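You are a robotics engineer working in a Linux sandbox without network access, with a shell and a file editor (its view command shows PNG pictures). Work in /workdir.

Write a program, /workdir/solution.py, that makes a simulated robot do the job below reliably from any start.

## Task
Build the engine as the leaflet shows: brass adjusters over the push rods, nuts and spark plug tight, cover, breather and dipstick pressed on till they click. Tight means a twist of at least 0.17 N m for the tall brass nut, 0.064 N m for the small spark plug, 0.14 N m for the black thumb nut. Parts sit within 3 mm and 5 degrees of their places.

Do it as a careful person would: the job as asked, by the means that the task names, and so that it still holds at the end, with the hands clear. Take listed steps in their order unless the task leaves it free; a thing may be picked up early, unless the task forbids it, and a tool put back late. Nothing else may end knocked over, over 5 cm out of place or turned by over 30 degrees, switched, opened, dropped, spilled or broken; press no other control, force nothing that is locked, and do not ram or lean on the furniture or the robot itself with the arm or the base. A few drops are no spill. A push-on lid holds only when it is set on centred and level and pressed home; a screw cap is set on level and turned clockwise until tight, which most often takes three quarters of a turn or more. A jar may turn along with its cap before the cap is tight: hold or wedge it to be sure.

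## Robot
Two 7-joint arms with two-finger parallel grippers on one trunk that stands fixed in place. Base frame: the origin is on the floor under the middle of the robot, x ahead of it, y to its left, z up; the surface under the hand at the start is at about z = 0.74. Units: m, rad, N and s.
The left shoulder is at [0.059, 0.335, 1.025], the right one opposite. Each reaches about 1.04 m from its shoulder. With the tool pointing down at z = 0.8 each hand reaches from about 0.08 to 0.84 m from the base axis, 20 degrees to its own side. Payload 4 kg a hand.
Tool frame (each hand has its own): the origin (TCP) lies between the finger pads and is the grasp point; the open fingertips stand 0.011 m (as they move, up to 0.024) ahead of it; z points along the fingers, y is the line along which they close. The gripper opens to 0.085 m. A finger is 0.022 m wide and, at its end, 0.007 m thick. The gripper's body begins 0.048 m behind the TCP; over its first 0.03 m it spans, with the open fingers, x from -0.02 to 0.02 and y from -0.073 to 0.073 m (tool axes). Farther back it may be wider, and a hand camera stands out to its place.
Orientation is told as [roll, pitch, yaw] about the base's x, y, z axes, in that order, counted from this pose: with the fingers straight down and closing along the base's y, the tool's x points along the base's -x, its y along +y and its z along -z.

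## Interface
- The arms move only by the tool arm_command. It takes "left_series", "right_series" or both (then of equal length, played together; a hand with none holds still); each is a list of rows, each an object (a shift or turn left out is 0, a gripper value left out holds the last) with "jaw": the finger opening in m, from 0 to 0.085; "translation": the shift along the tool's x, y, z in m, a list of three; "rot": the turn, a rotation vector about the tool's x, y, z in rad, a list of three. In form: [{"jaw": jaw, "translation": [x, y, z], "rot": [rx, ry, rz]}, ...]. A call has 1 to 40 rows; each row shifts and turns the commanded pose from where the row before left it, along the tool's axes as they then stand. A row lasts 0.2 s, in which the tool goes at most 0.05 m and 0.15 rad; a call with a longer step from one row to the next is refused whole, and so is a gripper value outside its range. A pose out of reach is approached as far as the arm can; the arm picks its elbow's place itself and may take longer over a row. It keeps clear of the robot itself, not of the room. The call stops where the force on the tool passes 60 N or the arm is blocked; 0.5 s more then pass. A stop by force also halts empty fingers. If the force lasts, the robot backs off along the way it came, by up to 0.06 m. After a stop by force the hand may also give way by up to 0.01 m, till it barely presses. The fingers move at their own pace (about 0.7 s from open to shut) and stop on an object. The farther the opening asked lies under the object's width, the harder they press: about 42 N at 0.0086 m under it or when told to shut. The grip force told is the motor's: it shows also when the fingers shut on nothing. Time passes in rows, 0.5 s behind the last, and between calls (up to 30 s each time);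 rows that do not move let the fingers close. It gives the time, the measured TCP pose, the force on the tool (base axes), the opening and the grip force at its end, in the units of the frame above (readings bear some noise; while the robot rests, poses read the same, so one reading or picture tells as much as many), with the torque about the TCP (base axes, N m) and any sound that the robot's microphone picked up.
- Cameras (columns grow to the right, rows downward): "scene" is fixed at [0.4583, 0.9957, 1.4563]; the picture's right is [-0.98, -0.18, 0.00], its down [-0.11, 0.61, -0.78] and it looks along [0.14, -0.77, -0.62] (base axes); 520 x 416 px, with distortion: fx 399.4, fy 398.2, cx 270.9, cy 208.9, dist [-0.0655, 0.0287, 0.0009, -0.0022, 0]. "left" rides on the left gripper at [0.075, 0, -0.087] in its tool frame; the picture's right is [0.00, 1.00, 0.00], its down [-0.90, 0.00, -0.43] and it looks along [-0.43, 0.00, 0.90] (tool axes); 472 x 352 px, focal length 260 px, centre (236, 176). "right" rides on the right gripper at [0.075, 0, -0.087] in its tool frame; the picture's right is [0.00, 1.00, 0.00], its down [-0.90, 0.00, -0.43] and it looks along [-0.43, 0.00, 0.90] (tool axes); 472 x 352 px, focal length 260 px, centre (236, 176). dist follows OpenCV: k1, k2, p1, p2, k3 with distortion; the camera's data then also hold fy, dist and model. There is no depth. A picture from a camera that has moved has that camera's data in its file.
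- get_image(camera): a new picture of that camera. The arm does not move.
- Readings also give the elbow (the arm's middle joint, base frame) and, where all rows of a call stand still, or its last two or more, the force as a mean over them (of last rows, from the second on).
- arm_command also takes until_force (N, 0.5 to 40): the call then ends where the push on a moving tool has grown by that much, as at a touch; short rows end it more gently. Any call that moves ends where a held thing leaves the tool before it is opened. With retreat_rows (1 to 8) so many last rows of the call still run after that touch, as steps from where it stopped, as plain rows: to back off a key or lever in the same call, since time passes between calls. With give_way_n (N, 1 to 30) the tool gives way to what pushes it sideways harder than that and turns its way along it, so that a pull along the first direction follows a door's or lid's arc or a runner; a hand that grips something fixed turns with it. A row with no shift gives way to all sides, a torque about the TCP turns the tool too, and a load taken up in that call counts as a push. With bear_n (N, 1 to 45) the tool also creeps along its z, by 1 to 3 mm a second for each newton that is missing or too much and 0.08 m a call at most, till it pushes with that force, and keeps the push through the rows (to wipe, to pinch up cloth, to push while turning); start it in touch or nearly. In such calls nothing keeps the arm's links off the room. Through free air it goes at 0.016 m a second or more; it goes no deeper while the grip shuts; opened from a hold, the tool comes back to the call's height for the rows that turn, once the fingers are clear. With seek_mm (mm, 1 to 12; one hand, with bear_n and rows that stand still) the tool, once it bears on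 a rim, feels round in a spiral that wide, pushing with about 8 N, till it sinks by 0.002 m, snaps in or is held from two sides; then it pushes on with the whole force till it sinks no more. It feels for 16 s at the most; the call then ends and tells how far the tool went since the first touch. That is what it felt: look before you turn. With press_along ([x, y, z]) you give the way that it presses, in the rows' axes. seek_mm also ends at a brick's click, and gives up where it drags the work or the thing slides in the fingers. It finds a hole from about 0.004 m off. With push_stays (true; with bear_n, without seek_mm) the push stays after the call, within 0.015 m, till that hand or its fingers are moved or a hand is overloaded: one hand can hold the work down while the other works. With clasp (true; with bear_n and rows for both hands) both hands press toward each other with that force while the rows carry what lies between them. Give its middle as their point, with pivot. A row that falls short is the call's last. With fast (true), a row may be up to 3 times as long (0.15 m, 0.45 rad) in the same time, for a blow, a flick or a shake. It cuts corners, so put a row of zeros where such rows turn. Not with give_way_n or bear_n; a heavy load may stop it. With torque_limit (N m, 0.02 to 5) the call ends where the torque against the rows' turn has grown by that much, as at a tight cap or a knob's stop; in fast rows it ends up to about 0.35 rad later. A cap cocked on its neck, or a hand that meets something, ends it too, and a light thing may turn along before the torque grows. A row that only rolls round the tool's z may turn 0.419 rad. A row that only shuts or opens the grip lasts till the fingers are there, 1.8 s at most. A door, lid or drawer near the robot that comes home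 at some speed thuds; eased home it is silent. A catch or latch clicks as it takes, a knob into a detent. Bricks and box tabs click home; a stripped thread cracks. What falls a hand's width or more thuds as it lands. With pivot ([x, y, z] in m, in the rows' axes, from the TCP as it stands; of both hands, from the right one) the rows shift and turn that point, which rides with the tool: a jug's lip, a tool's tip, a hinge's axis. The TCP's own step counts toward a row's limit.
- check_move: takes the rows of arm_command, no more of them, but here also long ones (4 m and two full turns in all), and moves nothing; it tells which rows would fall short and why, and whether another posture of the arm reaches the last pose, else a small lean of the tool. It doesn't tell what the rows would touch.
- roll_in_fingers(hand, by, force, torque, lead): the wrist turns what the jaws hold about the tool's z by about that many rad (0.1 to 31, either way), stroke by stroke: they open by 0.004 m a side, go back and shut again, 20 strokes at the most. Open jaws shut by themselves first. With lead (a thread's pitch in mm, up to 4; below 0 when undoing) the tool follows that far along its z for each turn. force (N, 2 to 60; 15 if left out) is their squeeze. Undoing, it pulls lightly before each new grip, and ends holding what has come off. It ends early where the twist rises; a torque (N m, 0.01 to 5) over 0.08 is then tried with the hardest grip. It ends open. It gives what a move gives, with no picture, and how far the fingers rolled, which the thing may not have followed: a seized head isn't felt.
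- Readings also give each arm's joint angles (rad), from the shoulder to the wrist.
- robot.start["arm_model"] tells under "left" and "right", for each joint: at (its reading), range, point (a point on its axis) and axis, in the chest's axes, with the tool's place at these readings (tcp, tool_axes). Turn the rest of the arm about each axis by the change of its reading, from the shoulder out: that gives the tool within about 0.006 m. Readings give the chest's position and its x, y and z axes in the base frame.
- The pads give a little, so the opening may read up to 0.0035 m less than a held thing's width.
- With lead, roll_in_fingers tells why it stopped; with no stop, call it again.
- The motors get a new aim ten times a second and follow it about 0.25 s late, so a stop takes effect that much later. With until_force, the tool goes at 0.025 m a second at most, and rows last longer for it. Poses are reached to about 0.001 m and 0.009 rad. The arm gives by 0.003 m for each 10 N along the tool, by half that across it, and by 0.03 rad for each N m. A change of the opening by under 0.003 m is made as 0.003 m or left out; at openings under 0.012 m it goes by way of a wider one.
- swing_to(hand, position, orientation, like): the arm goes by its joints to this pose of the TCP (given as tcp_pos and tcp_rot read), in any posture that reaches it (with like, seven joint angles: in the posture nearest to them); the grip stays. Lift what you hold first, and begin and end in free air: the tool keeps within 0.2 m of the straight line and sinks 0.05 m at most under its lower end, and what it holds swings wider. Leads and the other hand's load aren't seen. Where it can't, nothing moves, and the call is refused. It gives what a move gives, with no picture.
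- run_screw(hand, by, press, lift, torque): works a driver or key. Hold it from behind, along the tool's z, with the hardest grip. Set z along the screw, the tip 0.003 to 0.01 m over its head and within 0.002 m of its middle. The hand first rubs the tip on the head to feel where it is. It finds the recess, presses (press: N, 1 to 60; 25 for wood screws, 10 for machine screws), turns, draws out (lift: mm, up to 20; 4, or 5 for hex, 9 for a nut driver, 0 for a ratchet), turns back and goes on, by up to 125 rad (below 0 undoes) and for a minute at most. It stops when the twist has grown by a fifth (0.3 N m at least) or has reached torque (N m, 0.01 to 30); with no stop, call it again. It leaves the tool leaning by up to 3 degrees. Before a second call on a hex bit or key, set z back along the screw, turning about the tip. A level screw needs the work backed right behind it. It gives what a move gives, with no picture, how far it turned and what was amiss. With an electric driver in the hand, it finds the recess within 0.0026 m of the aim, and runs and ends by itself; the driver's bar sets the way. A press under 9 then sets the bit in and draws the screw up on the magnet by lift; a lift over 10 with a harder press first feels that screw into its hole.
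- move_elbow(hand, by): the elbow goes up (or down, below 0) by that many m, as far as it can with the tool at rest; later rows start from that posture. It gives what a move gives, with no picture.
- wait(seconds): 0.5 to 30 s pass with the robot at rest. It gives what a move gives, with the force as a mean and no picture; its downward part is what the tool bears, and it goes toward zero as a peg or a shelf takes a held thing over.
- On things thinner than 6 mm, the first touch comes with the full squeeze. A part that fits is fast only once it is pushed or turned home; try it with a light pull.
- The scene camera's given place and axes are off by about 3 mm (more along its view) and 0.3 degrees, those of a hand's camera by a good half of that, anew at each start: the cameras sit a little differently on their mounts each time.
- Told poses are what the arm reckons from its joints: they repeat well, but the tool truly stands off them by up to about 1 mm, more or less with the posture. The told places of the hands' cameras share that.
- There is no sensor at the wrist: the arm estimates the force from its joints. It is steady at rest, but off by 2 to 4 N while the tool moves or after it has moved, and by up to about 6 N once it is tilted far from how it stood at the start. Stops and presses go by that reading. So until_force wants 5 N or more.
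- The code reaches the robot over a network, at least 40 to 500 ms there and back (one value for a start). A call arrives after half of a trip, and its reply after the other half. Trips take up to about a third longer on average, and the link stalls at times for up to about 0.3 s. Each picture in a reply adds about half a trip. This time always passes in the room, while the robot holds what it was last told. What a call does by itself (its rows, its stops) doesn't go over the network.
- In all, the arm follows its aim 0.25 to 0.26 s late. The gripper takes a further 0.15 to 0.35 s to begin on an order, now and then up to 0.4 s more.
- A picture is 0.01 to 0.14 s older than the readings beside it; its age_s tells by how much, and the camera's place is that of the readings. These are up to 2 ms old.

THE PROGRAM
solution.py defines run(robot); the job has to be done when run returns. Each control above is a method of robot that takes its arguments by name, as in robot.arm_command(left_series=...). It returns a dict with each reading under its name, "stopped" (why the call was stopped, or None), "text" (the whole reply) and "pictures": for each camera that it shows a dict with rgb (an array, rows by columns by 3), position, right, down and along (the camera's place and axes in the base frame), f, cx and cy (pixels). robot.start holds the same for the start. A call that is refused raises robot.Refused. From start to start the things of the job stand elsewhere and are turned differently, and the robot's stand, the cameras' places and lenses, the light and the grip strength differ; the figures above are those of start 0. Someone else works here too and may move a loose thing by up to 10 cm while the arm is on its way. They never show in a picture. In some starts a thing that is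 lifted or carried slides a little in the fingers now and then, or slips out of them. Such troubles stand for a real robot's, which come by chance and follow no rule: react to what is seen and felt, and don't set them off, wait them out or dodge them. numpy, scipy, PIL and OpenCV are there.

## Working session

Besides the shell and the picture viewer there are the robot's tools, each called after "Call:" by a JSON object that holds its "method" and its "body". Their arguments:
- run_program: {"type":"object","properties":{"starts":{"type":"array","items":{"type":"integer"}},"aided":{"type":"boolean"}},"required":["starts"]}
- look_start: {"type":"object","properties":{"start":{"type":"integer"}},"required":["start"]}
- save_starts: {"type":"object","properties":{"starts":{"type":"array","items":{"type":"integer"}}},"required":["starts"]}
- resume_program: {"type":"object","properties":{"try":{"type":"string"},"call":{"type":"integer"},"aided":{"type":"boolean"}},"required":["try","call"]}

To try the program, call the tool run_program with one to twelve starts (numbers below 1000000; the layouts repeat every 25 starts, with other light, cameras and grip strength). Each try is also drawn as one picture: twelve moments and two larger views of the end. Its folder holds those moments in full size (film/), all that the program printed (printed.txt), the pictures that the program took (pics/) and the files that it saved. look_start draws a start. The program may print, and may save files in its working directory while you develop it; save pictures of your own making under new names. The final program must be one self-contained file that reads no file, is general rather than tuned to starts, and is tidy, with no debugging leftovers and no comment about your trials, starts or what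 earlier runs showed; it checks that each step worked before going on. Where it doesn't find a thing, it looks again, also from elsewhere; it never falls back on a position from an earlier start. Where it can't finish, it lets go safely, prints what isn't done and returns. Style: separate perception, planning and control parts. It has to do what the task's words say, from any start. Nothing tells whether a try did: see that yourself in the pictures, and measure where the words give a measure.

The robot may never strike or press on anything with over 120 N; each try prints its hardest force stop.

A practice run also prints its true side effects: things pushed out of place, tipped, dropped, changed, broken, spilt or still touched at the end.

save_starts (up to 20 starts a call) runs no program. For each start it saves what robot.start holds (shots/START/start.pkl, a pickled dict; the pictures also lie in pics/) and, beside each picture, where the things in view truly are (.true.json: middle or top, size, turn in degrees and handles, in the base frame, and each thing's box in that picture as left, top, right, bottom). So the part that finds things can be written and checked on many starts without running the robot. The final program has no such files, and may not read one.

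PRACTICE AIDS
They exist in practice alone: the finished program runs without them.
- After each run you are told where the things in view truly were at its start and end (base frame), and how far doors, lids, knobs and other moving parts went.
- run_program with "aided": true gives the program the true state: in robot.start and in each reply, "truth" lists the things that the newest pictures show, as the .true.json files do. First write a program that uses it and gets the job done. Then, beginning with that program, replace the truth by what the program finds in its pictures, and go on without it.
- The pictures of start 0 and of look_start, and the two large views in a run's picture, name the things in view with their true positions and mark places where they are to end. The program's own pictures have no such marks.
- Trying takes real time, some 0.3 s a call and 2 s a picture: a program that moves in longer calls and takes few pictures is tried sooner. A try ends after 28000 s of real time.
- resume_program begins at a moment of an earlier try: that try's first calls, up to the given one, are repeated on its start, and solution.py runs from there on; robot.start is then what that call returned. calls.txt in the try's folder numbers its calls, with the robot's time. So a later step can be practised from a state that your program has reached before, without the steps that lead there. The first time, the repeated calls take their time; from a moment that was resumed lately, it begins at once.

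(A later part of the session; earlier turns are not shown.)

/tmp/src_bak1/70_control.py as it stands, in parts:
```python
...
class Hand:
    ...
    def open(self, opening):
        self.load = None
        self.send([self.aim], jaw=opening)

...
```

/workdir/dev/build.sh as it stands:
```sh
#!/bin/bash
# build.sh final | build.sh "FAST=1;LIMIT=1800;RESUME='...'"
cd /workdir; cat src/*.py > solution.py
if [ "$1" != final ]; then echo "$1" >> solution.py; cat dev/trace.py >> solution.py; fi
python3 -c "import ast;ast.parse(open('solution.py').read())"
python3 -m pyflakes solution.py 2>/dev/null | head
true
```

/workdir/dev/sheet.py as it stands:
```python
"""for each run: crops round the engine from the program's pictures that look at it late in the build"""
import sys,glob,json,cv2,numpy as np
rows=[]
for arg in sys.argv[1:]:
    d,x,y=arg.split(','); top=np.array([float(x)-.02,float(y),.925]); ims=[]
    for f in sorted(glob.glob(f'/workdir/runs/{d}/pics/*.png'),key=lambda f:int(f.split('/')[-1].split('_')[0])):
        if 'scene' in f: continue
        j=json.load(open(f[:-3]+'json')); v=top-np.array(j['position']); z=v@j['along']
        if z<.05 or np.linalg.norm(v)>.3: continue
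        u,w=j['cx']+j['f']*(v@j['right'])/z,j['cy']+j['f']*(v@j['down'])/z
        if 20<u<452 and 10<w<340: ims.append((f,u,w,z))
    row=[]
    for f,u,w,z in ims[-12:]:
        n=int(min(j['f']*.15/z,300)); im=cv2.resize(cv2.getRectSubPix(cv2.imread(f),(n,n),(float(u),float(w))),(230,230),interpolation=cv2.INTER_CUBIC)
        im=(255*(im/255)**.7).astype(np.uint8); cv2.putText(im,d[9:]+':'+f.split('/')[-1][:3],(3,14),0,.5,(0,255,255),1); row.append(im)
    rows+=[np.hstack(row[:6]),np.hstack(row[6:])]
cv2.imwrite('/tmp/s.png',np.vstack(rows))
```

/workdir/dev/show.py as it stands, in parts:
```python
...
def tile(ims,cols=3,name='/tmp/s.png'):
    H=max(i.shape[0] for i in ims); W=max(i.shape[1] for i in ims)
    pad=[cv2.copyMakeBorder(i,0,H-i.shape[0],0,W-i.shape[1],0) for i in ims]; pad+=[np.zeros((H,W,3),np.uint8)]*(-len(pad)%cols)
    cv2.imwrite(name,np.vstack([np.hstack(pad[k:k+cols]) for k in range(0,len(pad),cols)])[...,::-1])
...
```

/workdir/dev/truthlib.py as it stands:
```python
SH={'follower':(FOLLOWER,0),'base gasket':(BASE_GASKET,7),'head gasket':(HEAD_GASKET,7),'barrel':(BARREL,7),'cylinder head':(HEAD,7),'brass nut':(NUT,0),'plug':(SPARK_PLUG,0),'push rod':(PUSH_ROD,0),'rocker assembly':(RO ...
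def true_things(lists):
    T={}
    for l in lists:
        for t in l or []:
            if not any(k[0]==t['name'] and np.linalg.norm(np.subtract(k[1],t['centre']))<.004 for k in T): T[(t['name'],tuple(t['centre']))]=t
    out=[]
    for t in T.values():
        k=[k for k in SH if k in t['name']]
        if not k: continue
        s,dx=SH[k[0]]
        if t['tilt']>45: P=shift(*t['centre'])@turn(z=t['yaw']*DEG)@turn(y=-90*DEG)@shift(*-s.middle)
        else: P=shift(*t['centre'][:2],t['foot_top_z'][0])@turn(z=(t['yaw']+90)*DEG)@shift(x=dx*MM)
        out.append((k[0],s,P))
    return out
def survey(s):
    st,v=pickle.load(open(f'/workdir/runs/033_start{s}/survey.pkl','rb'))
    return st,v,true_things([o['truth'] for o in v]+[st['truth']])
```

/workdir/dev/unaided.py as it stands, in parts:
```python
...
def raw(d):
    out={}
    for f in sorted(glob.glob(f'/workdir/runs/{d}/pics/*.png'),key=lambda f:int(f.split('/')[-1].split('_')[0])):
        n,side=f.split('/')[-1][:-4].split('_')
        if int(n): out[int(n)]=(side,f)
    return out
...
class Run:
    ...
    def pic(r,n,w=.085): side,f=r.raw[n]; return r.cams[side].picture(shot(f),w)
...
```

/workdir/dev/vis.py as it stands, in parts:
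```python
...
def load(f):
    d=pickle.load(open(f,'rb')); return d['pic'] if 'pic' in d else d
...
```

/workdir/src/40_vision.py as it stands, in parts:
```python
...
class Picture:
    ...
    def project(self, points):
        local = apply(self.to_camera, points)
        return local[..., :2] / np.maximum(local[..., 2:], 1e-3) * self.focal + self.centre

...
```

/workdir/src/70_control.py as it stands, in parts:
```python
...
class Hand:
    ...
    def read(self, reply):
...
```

```bash
cd /workdir; cut -c1-170 runs/056_start17/log.txt | tail -48; grep -n "TROUBLE\|!" runs/056_start42/log.txt | cut -c1-170; cat /tmp/first_a.txt /tmp/first_b.txt | cut -c1-200
```

```text
   2    16  survey 
   9    30      ! move_elbow ['by 0.07']
  15    37   calibrate -> mount [-1.2 0.9 -1.5](0.0 -0.1 -0.1) told [1.4 -0.3 -0.3](-0.0 -0.0 0.0)
  35    68   calibrate -> mount [-1.5 0.3 0.2](0.1 -0.0 -0.1) told [0.2 1.5 -0.6](-0.0 -0.0 0.0)
  48   127  locate_engine [569.8 100.1 740.0](0.0 0.0 -0.0)
  48   127   refine -> crankcase by [ 0. -0.  0.] 
  48   127  locate_engine -> True 0.79
  48   127 get_acquainted -> crankcase [569.6 100.0 740.0]; leaflet [808.7 234.7 741.0]; rack [699.9 -219.3 740.0]; gasket rest [700.8 404.2 740.0]; base gasket [707.3 33
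  48   127 fit ===== 0 cam follower
  48   127   choose -> cam follower right [418.7 119.4 780.3]135/30 > [516.6 110.4 851.3]-180/30 final c1.8 w12 p14,14
  53   143   review -> cam follower lead 1.00 moved [0.6 0.1 0. ] 0deg score 0.61 T[0.3 0.4 0. ] tilt 0/0
  53   143   pick_up cam follower right [419.3 119.5 780.3]135/30 > [516.6 110.4 851.3]-180/30 final c1.7 w12 p14,14
  56   147    review -> cam follower lead 1.00 moved [-1.4 -0.1  0. ] 0deg score 0.82 T[-1.   0.3  0. ] tilt 0/0
  56   147    refine -> cam follower by [0.8 0.  0. ] T[-0.3  0.3  0. ] tilt 0/0
  61   156    grasp -> w 11.9 off [35.2 -0.1 -60.6](-0.2 -0.3 -0.0)
  61   156   insert 
  64   159    sight_load -> 0.54/1.00 mid [-1.4 -0.1 -0.2] turn [ 0. -0.  0.] T[-1.   1.4 -0.4] tilt 1/0
  64   159    drift -> crankcase [-0.3  1.3  0.2] 0.16deg
  69   167    gauge -> rim off -1.1
  69   167    ease_in mouth [517.1 111.5 859.9]-180/30 depth 13.5
  72   172    ease_in -> True at [-0.3  0.1] rel bottom 0.2
  75   175   drift -> crankcase [-0.2  1.4  0.1] 0.16deg
  75   175   sight_at -> cam follower 0.50 (0.25/1.00) off [-0.5 -0.0 0.4](-0.0 -0.0 -0.0) T[-0.9  0.4  0.4] tilt 1/0
  75   175  is_in_place -> True
  75   175 fit ===== 1 cam follower
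  75   175   choose -> cam follower left [645.1 68.4 789.1]180/-15 > [411.8 -6.8 783.1]150/-15 aside c14.1 w12 p5,14
  81   191   review -> cam follower lead 1.00 moved [1.  0.4 0. ] 0deg score 0.78 T[ 1.4 -0.2 -0. ] tilt 0/0
  81   191   pick_up cam follower left [646.1 68.8 789.1]180/-15 > [333.7 -160.0 783.1]180/-15 aside c14.2 w12 p5,14
  84   194    review -> cam follower lead 1.00 moved [-0. -0.  0.] 0deg score 0.79 T[ 1.4 -0.2 -0. ] tilt 0/0
  84   194    refine -> cam follower by [0.1 0.  0. ] T[ 1.4 -0.2 -0. ] tilt 0/0
  89   204    grasp -> w 11.6 off [-18.3 0.4 -67.7](-0.1 -0.2 0.2)
  89   204   set_down [320.0 -160.0 740.0](0.0 0.0 0.0)
  96   221   choose -> cam follower left [320.0 -160.0 780.0]180/0 > [526.6 89.4 851.0]105/0 final c2.9 w12 p14,5
  99   224   review -> cam follower lead 1.00 moved [-1.6 -0.6  0. ] 0deg score 0.50 T[-0.6  0.4  0. ] tilt 0/0
  99   224   pick_up cam follower left [318.4 -160.6 780.0]180/0 > [526.6 89.4 851.0]105/0 final c2.9 w12 p14,5
 102   227    review -> cam follower lead 1.00 moved [1.1 0.4 0. ] 0deg score 0.67 T[0.5 0.8 0. ] tilt 0/0
 102   227    refine -> cam follower by [1.2 0.  0. ] T[1.7 0.8 0. ] tilt 0/0
 107   236    grasp -> w 11.6 off [0.4 -0.1 -70.5](0.0 0.1 -0.1)
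 107   236   insert 
 110   240    sight_load -> 0.15/1.00 mid [-0.1 -0.  -0.1] turn [-0.  0.  0.] T[ 0.2 -0.8  0.3] tilt 0/0
 110   240    drift -> crankcase [ 0.4 -0.3  0.4] -0.20deg
 115   248    gauge -> rim off -0.1
 115   248    ease_in mouth [527.0 89.2 860.1]105/0 depth 14.8
 118   253    ease_in -> True at [-0.  -0.8] rel bottom 1.5
 121   257   drift -> crankcase [ 0.4 -0.2  0.2] -0.23deg
 121   257   sight_at -> cam follower 0.67 (0.44/1.00) off [0.7 0.1 -0.3](0.0 0.0 -0.0) T[ 0.3  0.5 -0.3] tilt 1/0
 121   257  is_in_place -> True
 124   264 END real 398 cpu 141
4:   9    24      ! move_elbow ['by 0.07']
046_start0 185s leaf [808. 334.] -6 ['?dipstick']
046_start202 224s leaf [865. 263.] -8 ['?breather', '?dipstick']
046_start126 229s leaf [785. 206.] -3 ['?breather', '?dipstick']
046_start204 151s leaf [857. 346.] -4 ['?breather', '?dipstick']
```

```bash
cd /workdir; dev/build.sh final; cp solution.py dev/versions/final_v3.py; rm -rf dev/versions/src_v3; cp -r src dev/versions/src_v3; awk 'length>120' solution.py | wc -l; grep -n "open(\|pickle\|truth" solution.py | head; df -h /workdir | tail -1
```

```text
0
/dev/vda        252G  3.2G   78G   4% /
```

Call:
{"method": "run_program", "body": {"starts": [20,21,22,23]}}

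```text
start 20: the program ran to its end; ended at 1149 s after 573 calls; force stops 0; side effects: none; picture: runs/057_start20/film.png
truly, at the start (base frame, m): cam follower middle [0.647, -0.257, 0.754], turned 159.0 degrees; push rod middle [0.7, -0.291, 0.791], turned -90.0 degrees; cam follower middle [0.662, 0.003, 0.754], turned -65.0 degrees; push rod middle [0.7, -0.333, 0.791], turned -90.0 degrees; yellow base gasket middle [0.7, 0.282, 0.753], turned -88.0 degrees; cylinder barrel middle [0.475, 0.249, 0.768], turned 101.0 degrees; copper head gasket middle [0.7, 0.418, 0.753], turned -93.0 degrees; finned cylinder head middle [0.435, 0.471, 0.774], turned 24.0 degrees; rocker assembly middle [0.615, -0.493, 0.756], turned -106.0 degrees; tall brass nut middle [0.798, -0.346, 0.751], turned 54.0 degrees; tall brass nut middle [0.702, 0.035, 0.751], turned 88.0 degrees; tall brass nut middle [0.435, -0.291, 0.751], turned 135.0 degrees; tall brass nut middle [0.387, -0.024, 0.751], turned -179.0 degrees; small spark plug middle [0.7, -0.249, 0.78], turned -90.0 degrees; black thumb nut middle [0.434, -0.185, 0.747], turned -73.0 degrees; red rocker cover middle [0.57, -0.396, 0.762], turned -21.0 degrees
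truly, at the end (base frame, m): cam follower middle [0.543, -0.042, 0.793], turned 57.0 degrees; cam follower middle [0.527, 0.061, 0.817], turned -146.0 degrees; push rod middle [0.7, -0.333, 0.791], turned -90.0 degrees; yellow base gasket middle [0.7, 0.282, 0.753], turned -88.0 degrees; cylinder barrel middle [0.475, 0.249, 0.768], turned 101.0 degrees; copper head gasket middle [0.7, 0.418, 0.753], turned -93.0 degrees; finned cylinder head middle [0.4, 0.08, 0.774], turned -30.0 degrees; tall brass nut middle [0.702, 0.035, 0.751], turned 88.0 degrees; tall brass nut middle [0.435, -0.291, 0.751], turned 135.0 degrees; tall brass nut middle [0.387, -0.024, 0.751], turned -179.0 degrees; small spark plug middle [0.54, -0.2, 0.773], turned -90.0 degrees; black thumb nut middle [0.434, -0.185, 0.747], turned -73.0 degrees; red rocker cover middle [0.57, -0.396, 0.762], turned -21.0 degrees; blue breather middle [0.623, -0.131, 0.754], turned -155.0 degrees
cam follower: the cam follower slipped out
cam follower: the cam follower is not where it was
cam follower: the cam follower is not where it was
cam follower: no cam follower is in sight and within reach
cam follower: the fingers did not close on the cam follower as they should
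cam follower: the cam follower is not where it was
cam follower: the cam follower is not where it was
cam follower: no cam follower is in sight and within reach
cam follower: the cam follower does not come up
Stopped: the cam follower could not be fitted. Not done: cam follower, base gasket, barrel, head gasket, cylinder head, brass nut, brass nut, brass nut, brass nut, spark plug, push rod, push rod, rocker, thumb nut, rocker cover, dipstick, breather.

start 21: the program ran to its end; ended at 2772 s after 743 calls; force stops 0; side effects: none; picture: runs/057_start21/film.png
truly, at the start (base frame, m): cam follower middle [0.706, 0.161, 0.746], turned 90.0 degrees; push rod middle [0.75, -0.291, 0.791], turned -90.0 degrees; push rod middle [0.75, -0.333, 0.791], turned -90.0 degrees; yellow base gasket middle [0.749, 0.287, 0.753], turned -85.0 degrees; cylinder barrel middle [0.43, 0.208, 0.768], turned 174.0 degrees; copper head gasket middle [0.75, 0.418, 0.753], turned -93.0 degrees; finned cylinder head middle [0.565, 0.446, 0.774], turned 66.0 degrees; rocker assembly middle [0.764, -0.008, 0.756], turned -69.0 degrees; tall brass nut middle [0.83, -0.142, 0.751], turned 26.0 degrees; tall brass nut middle [0.666, -0.335, 0.751], turned 107.0 degrees; tall brass nut middle [0.633, -0.181, 0.751], turned 179.0 degrees; tall brass nut middle [0.8, -0.2, 0.751], turned 86.0 degrees; small spark plug middle [0.75, -0.249, 0.78], turned -90.0 degrees; black thumb nut middle [0.69, -0.478, 0.747], turned 78.0 degrees; red rocker cover middle [0.515, -0.296, 0.762], turned 127.0 degrees; blue breather middle [0.395, -0.137, 0.754], turned -73.0 degrees
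truly, at the end (base frame, m): yellow base gasket middle [0.614, 0.049, 0.821], turned -90.0 degrees; cylinder barrel middle [0.613, 0.05, 0.849], turned -90.0 degrees; copper head gasket middle [0.613, 0.05, 0.878], turned -90.0 degrees; finned cylinder head middle [0.613, 0.05, 0.913], turned -90.0 degrees; tall brass nut middle [0.65, 0.01, 0.92], turned -70.0 degrees; tall brass nut middle [0.65, 0.09, 0.92], turned 155.0 degrees; tall brass nut middle [0.59, 0.01, 0.92], turned -62.0 degrees; small spark plug middle [0.65, 0.05, 0.927], turned -28.0 degrees; red rocker cover middle [0.598, 0.05, 0.935], turned -90.0 degrees; yellow dipstick middle [0.588, -0.058, 0.823], turned -165.0 degrees
barrel: the fingers met something at the barrel

start 22: the program ran to its end; ended at 2451 s after 629 calls; force stops 0; side effects: none; picture: runs/057_start22/film.png
truly, at the start (base frame, m): cam follower middle [0.536, -0.209, 0.754], turned 168.0 degrees; push rod middle [0.7, -0.341, 0.791], turned -90.0 degrees; cam follower middle [0.453, -0.382, 0.754], turned -121.0 degrees; push rod middle [0.7, -0.383, 0.791], turned -90.0 degrees; yellow base gasket middle [0.698, 0.228, 0.753], turned -85.0 degrees; cylinder barrel middle [0.359, 0.177, 0.768], turned 63.0 degrees; copper head gasket middle [0.7, 0.368, 0.753], turned -93.0 degrees; finned cylinder head middle [0.504, 0.394, 0.774], turned 16.0 degrees; rocker assembly middle [0.731, -0.147, 0.756], turned -84.0 degrees; tall brass nut middle [0.464, -0.113, 0.751], turned 33.0 degrees; tall brass nut middle [0.485, -0.218, 0.751], turned 109.0 degrees; tall brass nut middle [0.469, 0.109, 0.751], turned 159.0 degrees; tall brass nut middle [0.439, -0.281, 0.751], turned 70.0 degrees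; small spark plug middle [0.7, -0.299, 0.78], turned -90.0 degrees; black thumb nut middle [0.877, -0.286, 0.747], turned 66.0 degrees; red rocker cover middle [0.79, -0.444, 0.762], turned 74.0 degrees
truly, at the end (base frame, m): yellow base gasket middle [0.564, -0.001, 0.821], turned -90.0 degrees; cylinder barrel middle [0.563, -0.001, 0.849], turned -90.0 degrees; copper head gasket middle [0.563, 0.0, 0.878], turned -90.0 degrees; finned cylinder head middle [0.563, -0.001, 0.913], turned -90.0 degrees; tall brass nut middle [0.6, -0.04, 0.92], turned 83.0 degrees; tall brass nut middle [0.6, 0.04, 0.92], turned 159.0 degrees; tall brass nut middle [0.54, 0.04, 0.92], turned 101.0 degrees; tall brass nut middle [0.54, -0.04, 0.92], turned -48.0 degrees; small spark plug middle [0.6, -0.001, 0.927], turned -45.0 degrees; red rocker cover middle [0.548, -0.001, 0.935], turned 90.0 degrees; blue breather middle [0.6, -0.108, 0.824], turned -128.0 degrees; yellow dipstick middle [0.538, -0.108, 0.823], turned -75.0 degrees

start 23: the program ran to its end; ended at 2548 s after 802 calls; force stops 0; side effects: none; picture: runs/057_start23/film.png
truly, at the start (base frame, m): cam follower middle [0.686, 0.128, 0.754], turned -138.0 degrees; push rod middle [0.7, -0.341, 0.791], turned -90.0 degrees; cam follower middle [0.686, -0.161, 0.754], turned 150.0 degrees; push rod middle [0.7, -0.383, 0.791], turned -90.0 degrees; yellow base gasket middle [0.7, 0.23, 0.753], turned -87.0 degrees; cylinder barrel middle [0.369, 0.083, 0.768], turned -159.0 degrees; copper head gasket middle [0.698, 0.369, 0.753], turned -89.0 degrees; finned cylinder head middle [0.515, 0.417, 0.774], turned -101.0 degrees; rocker assembly middle [0.447, -0.277,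 0.756], turned 163.0 degrees; tall brass nut middle [0.809, -0.072, 0.751], turned -94.0 degrees; tall brass nut middle [0.735, -0.05, 0.751], turned -178.0 degrees; tall brass nut middle [0.618, -0.259, 0.751], turned 11.0 degrees; tall brass nut middle [0.686, 0.026, 0.751], turned -49.0 degrees; small spark plug middle [0.7, -0.299, 0.78], turned -90.0 degrees; black thumb nut middle [0.85, -0.219, 0.747], turned 140.0 degrees; red rocker cover middle [0.569, -0.403, 0.762], turned 160.0 degrees
truly, at the end (base frame, m): yellow base gasket middle [0.563, 0.0, 0.821], turned -90.0 degrees; cylinder barrel middle [0.563, 0.0, 0.849], turned -90.0 degrees; copper head gasket middle [0.562, 0.001, 0.878], turned -90.0 degrees; finned cylinder head middle [0.563, 0.0, 0.913], turned -90.0 degrees; tall brass nut middle [0.54, -0.04, 0.92], turned -167.0 degrees; tall brass nut middle [0.6, 0.04, 0.92], turned 112.0 degrees; tall brass nut middle [0.6, -0.04, 0.92], turned -85.0 degrees; small spark plug middle [0.6, 0.0, 0.927], turned -88.0 degrees; red rocker cover middle [0.547, 0.0, 0.935], turned 90.0 degrees; blue breather middle [0.6, -0.108, 0.824], turned 114.0 degrees; yellow dipstick middle [0.538, -0.108, 0.823], turned -72.0 degrees
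rocker: the rocker finds no way in
```

```bash
cd /workdir; cat /tmp/first_a.txt /tmp/first_b.txt | cut -c1-200; diff <(cut -d' ' -f1,3- /tmp/route_after.txt) <(cut -d' ' -f1,3- /tmp/route_v3.txt) | cut -c1-200; grep -c . /tmp/route_v3.txt; grep -c "NONE\|FAIL" /tmp/route_v3.txt; ls runs/057_start20; ls runs/057_start20/pics | wc -l
```

```text
046_start0 185s leaf [808. 334.] -6 ['?dipstick']
046_start202 224s leaf [865. 263.] -8 ['?breather', '?dipstick']
034_start25 255s leaf [807. 335.] -6 []
035_start102 431s leaf [864. 265.] -7 ['?dipstick']
037_start106 102s leaf [779. 352.] 0 ['?dipstick']
037_start111 171s leaf [786. 393.] -1 ['?breather', '?dipstick']
039_start103 180s leaf [788. 263.] -4 ['?dipstick', 'rocker at [203.6 146.6 756.2] off [-168.5  240.4    0. ] tilt 0 turned']
039_start108 133s leaf [822. 273.] -4 ['?breather', '?dipstick']
040_start109 139s leaf [793. 321.] -6 ['?breather', '?dipstick']
044_start152 135s leaf [866. 261.] -8 ['?breather', '?dipstick']
044_start157 154s leaf [782. 220.] -2 ['?breather', '?dipstick']
046_start126 229s leaf [785. 206.] -3 ['?breather', '?dipstick']
046_start204 151s leaf [857. 346.] -4 ['?breather', '?dipstick']
035_start0 122s leaf [808. 334.] -6 ['?dipstick']
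035_start104 494s leaf [857. 346.] -4 ['?breather', '?dipstick']
037_start107 159s leaf [780. 219.] -1 ['?dipstick']
038_start101 192s leaf [783. 204.] -3 ['?dipstick']
039_start105 135s leaf [813. 186.] -5 ['?breather', '?dipstick']
039_start110 142s leaf [783. 388.] -3 ['?breather', '?dipstick']
043_start134 139s leaf [793. 321.] -6 ['?breather', '?dipstick']
044_start154 219s leaf [860. 344.] -4 ['?breather', '?dipstick']
044_start160 135s leaf [783. 387.] -3 ['?breather', '?dipstick']
12c12
< 111 foll:r(-30/14>179/14 c1.9 p14,14) foll:l(14/0>104/0 c3.9 p14,5) gask:l(-88/0>-90/0 c0.6 p6,6) barr:l(118/0>-90/0 c0.7 p6,6) gask:l(86/0>89/0 c0.6 p6,6) head:l(-27/0>179/0 c0.7 p14,14) nut:l(52/-
---
> 111 foll:r(-30/14>179/14 c1.9 p14,14) foll:l(14/0>104/0 c3.9 p14,5) gask:l(-88/0>-90/0 c0.6 p6,6) barr:l(118/0>-90/0 c0.7 p6,6) gask:l(86/0>89/0 c0.6 p6,6) head:l(-27/0>179/0 c0.7 p14,14) nut:l(52/-
12
0
calls.txt
film
film.png
pics
printed.txt
solution.py
292
```

View /workdir/runs/057_start20/film.png

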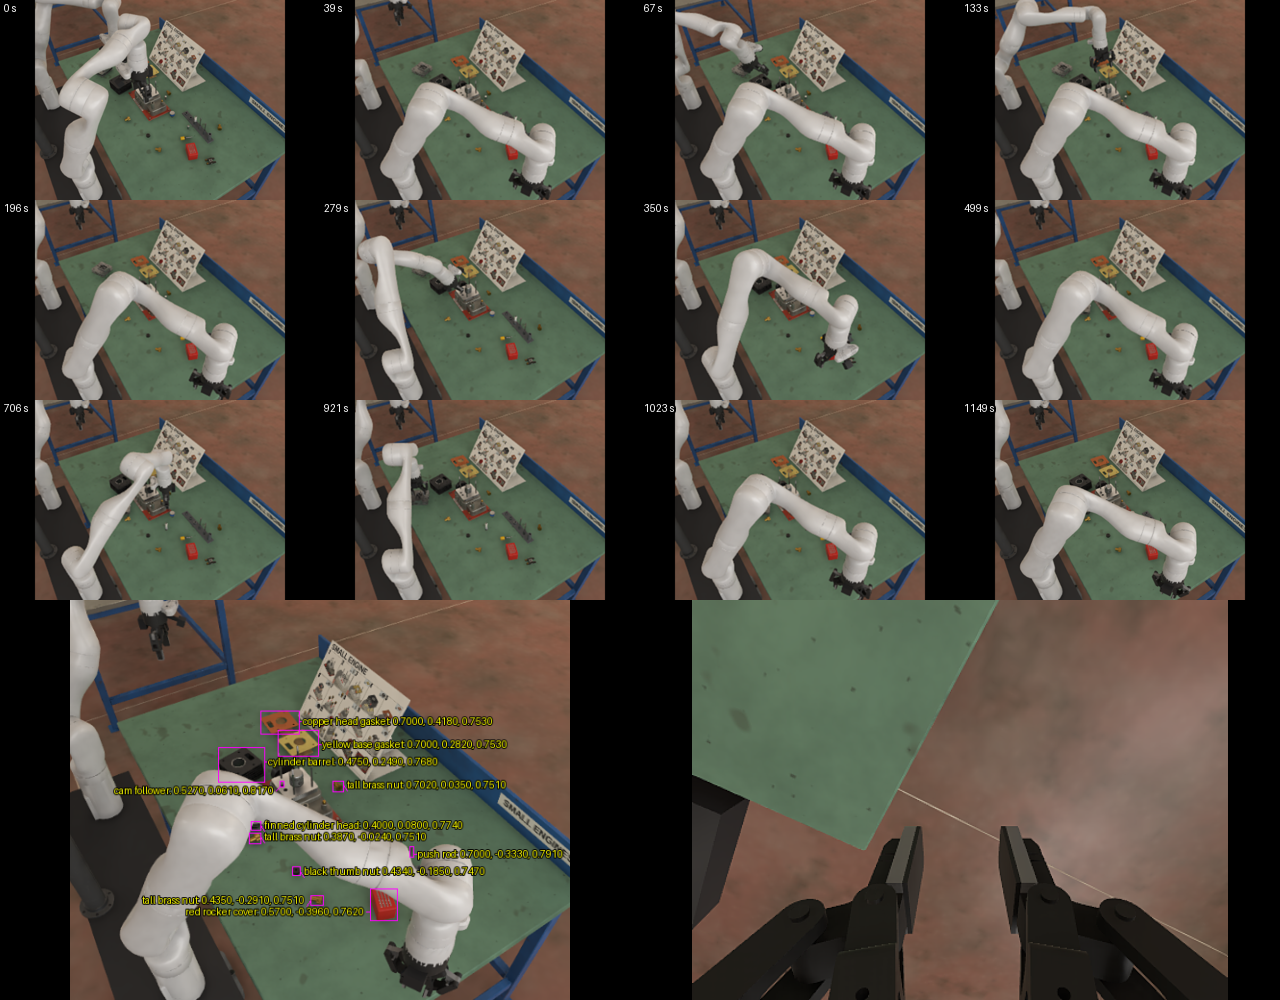

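```bash
cd /workdir; export OMP_NUM_THREADS=1; python3 dev/sheet.py 057_start21,.62,.05 057_start22,.57,0 057_start23,.57,0; cp /tmp/s.png /tmp/s1.png; cat > /tmp/t8.py <<'EOF'
exec(open('/workdir/dev/unaided.py').read())
r=Run('057_start20'); T=np.array([.543,-.042,.793])
rows=[]
for n in r.ns:
    d=json.load(open(r.raw[n][1][:-3]+'json')); eye=np.array(d['position']); v=T-eye; dist=np.linalg.norm(v); a=np.array(d['along'])
    hit=eye+a*(.75-eye[2])/a[2]
    if dist<.33 and v@a/dist>.80: rows.append((n,round(float(dist),2),eye.round(2).tolist()))
print(rows)
ims=[]
for n,d,e in rows[:12]:
    p=r.pic(n); z=3
    im=cv2.resize((255*(p.rgb/255)**.8).astype(np.uint8),None,fx=z,fy=z,interpolation=cv2.INTER_CUBIC)
    u,v=(p.project(T)*z).astype(int); im=cv2.getRectSubPix(im,(380,380),(int(u),int(v))); cv2.putText(im,str(n),(5,20),0,.7,(255,255,0),2); ims.append(im)
tile(ims,4)
EOF
python3 /tmp/t8.py; sed -n 1,3p runs/057_start20/calls.txt | cut -c1-200
```

```text
[(53, 0.26, [0.57, -0.07, 1.05]), (60, 0.31, [0.69, 0.05, 1.05]), (85, 0.26, [0.54, 0.03, 1.04]), (104, 0.22, [0.65, -0.14, 0.97]), (107, 0.24, [0.74, -0.06, 0.92]), (114, 0.27, [0.68, 0.11, 0.97]), (121, 0.22, [0.71, -0.1, 0.91]), (124, 0.22, [0.71, -0.1, 0.91]), (127, 0.22, [0.71, -0.1, 0.92]), (143, 0.22, [0.54, 0.06, 0.98]), (164, 0.26, [0.54, 0.06, 1.03]), (168, 0.27, [0.72, -0.03, 0.99]), (172, 0.28, [0.66, 0.0, 1.04]), (175, 0.26, [0.66, -0.15, 1.0]), (181, 0.32, [0.7, 0.15, 1.0]), (214, 0.29, [0.55, -0.02, 1.09]), (217, 0.32, [0.44, -0.12, 1.09]), (265, 0.32, [0.44, 0.05, 1.08]), (274, 0.3, [0.58, -0.01, 1.08]), (383, 0.22, [0.63, -0.2, 0.92]), (386, 0.23, [0.73, -0.1, 0.92]), (389, 0.12, [0.54, -0.05, 0.92]), (393, 0.22, [0.61, -0.21, 0.92]), (396, 0.23, [0.7, -0.14, 0.92]), (399, 0.19, [0.61, 0.01, 0.96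]), (432, 0.29, [0.55, -0.02, 1.09]), (435, 0.32, [0.44, -0.12, 1.09]), (530, 0.32, [0.44, 0.05, 1.08]), (540, 0.3, [0.58, -0.01, 1.09])]
1 4.8 s swing_to
2 9.8 s swing_to
3 10.2 s check_move
```

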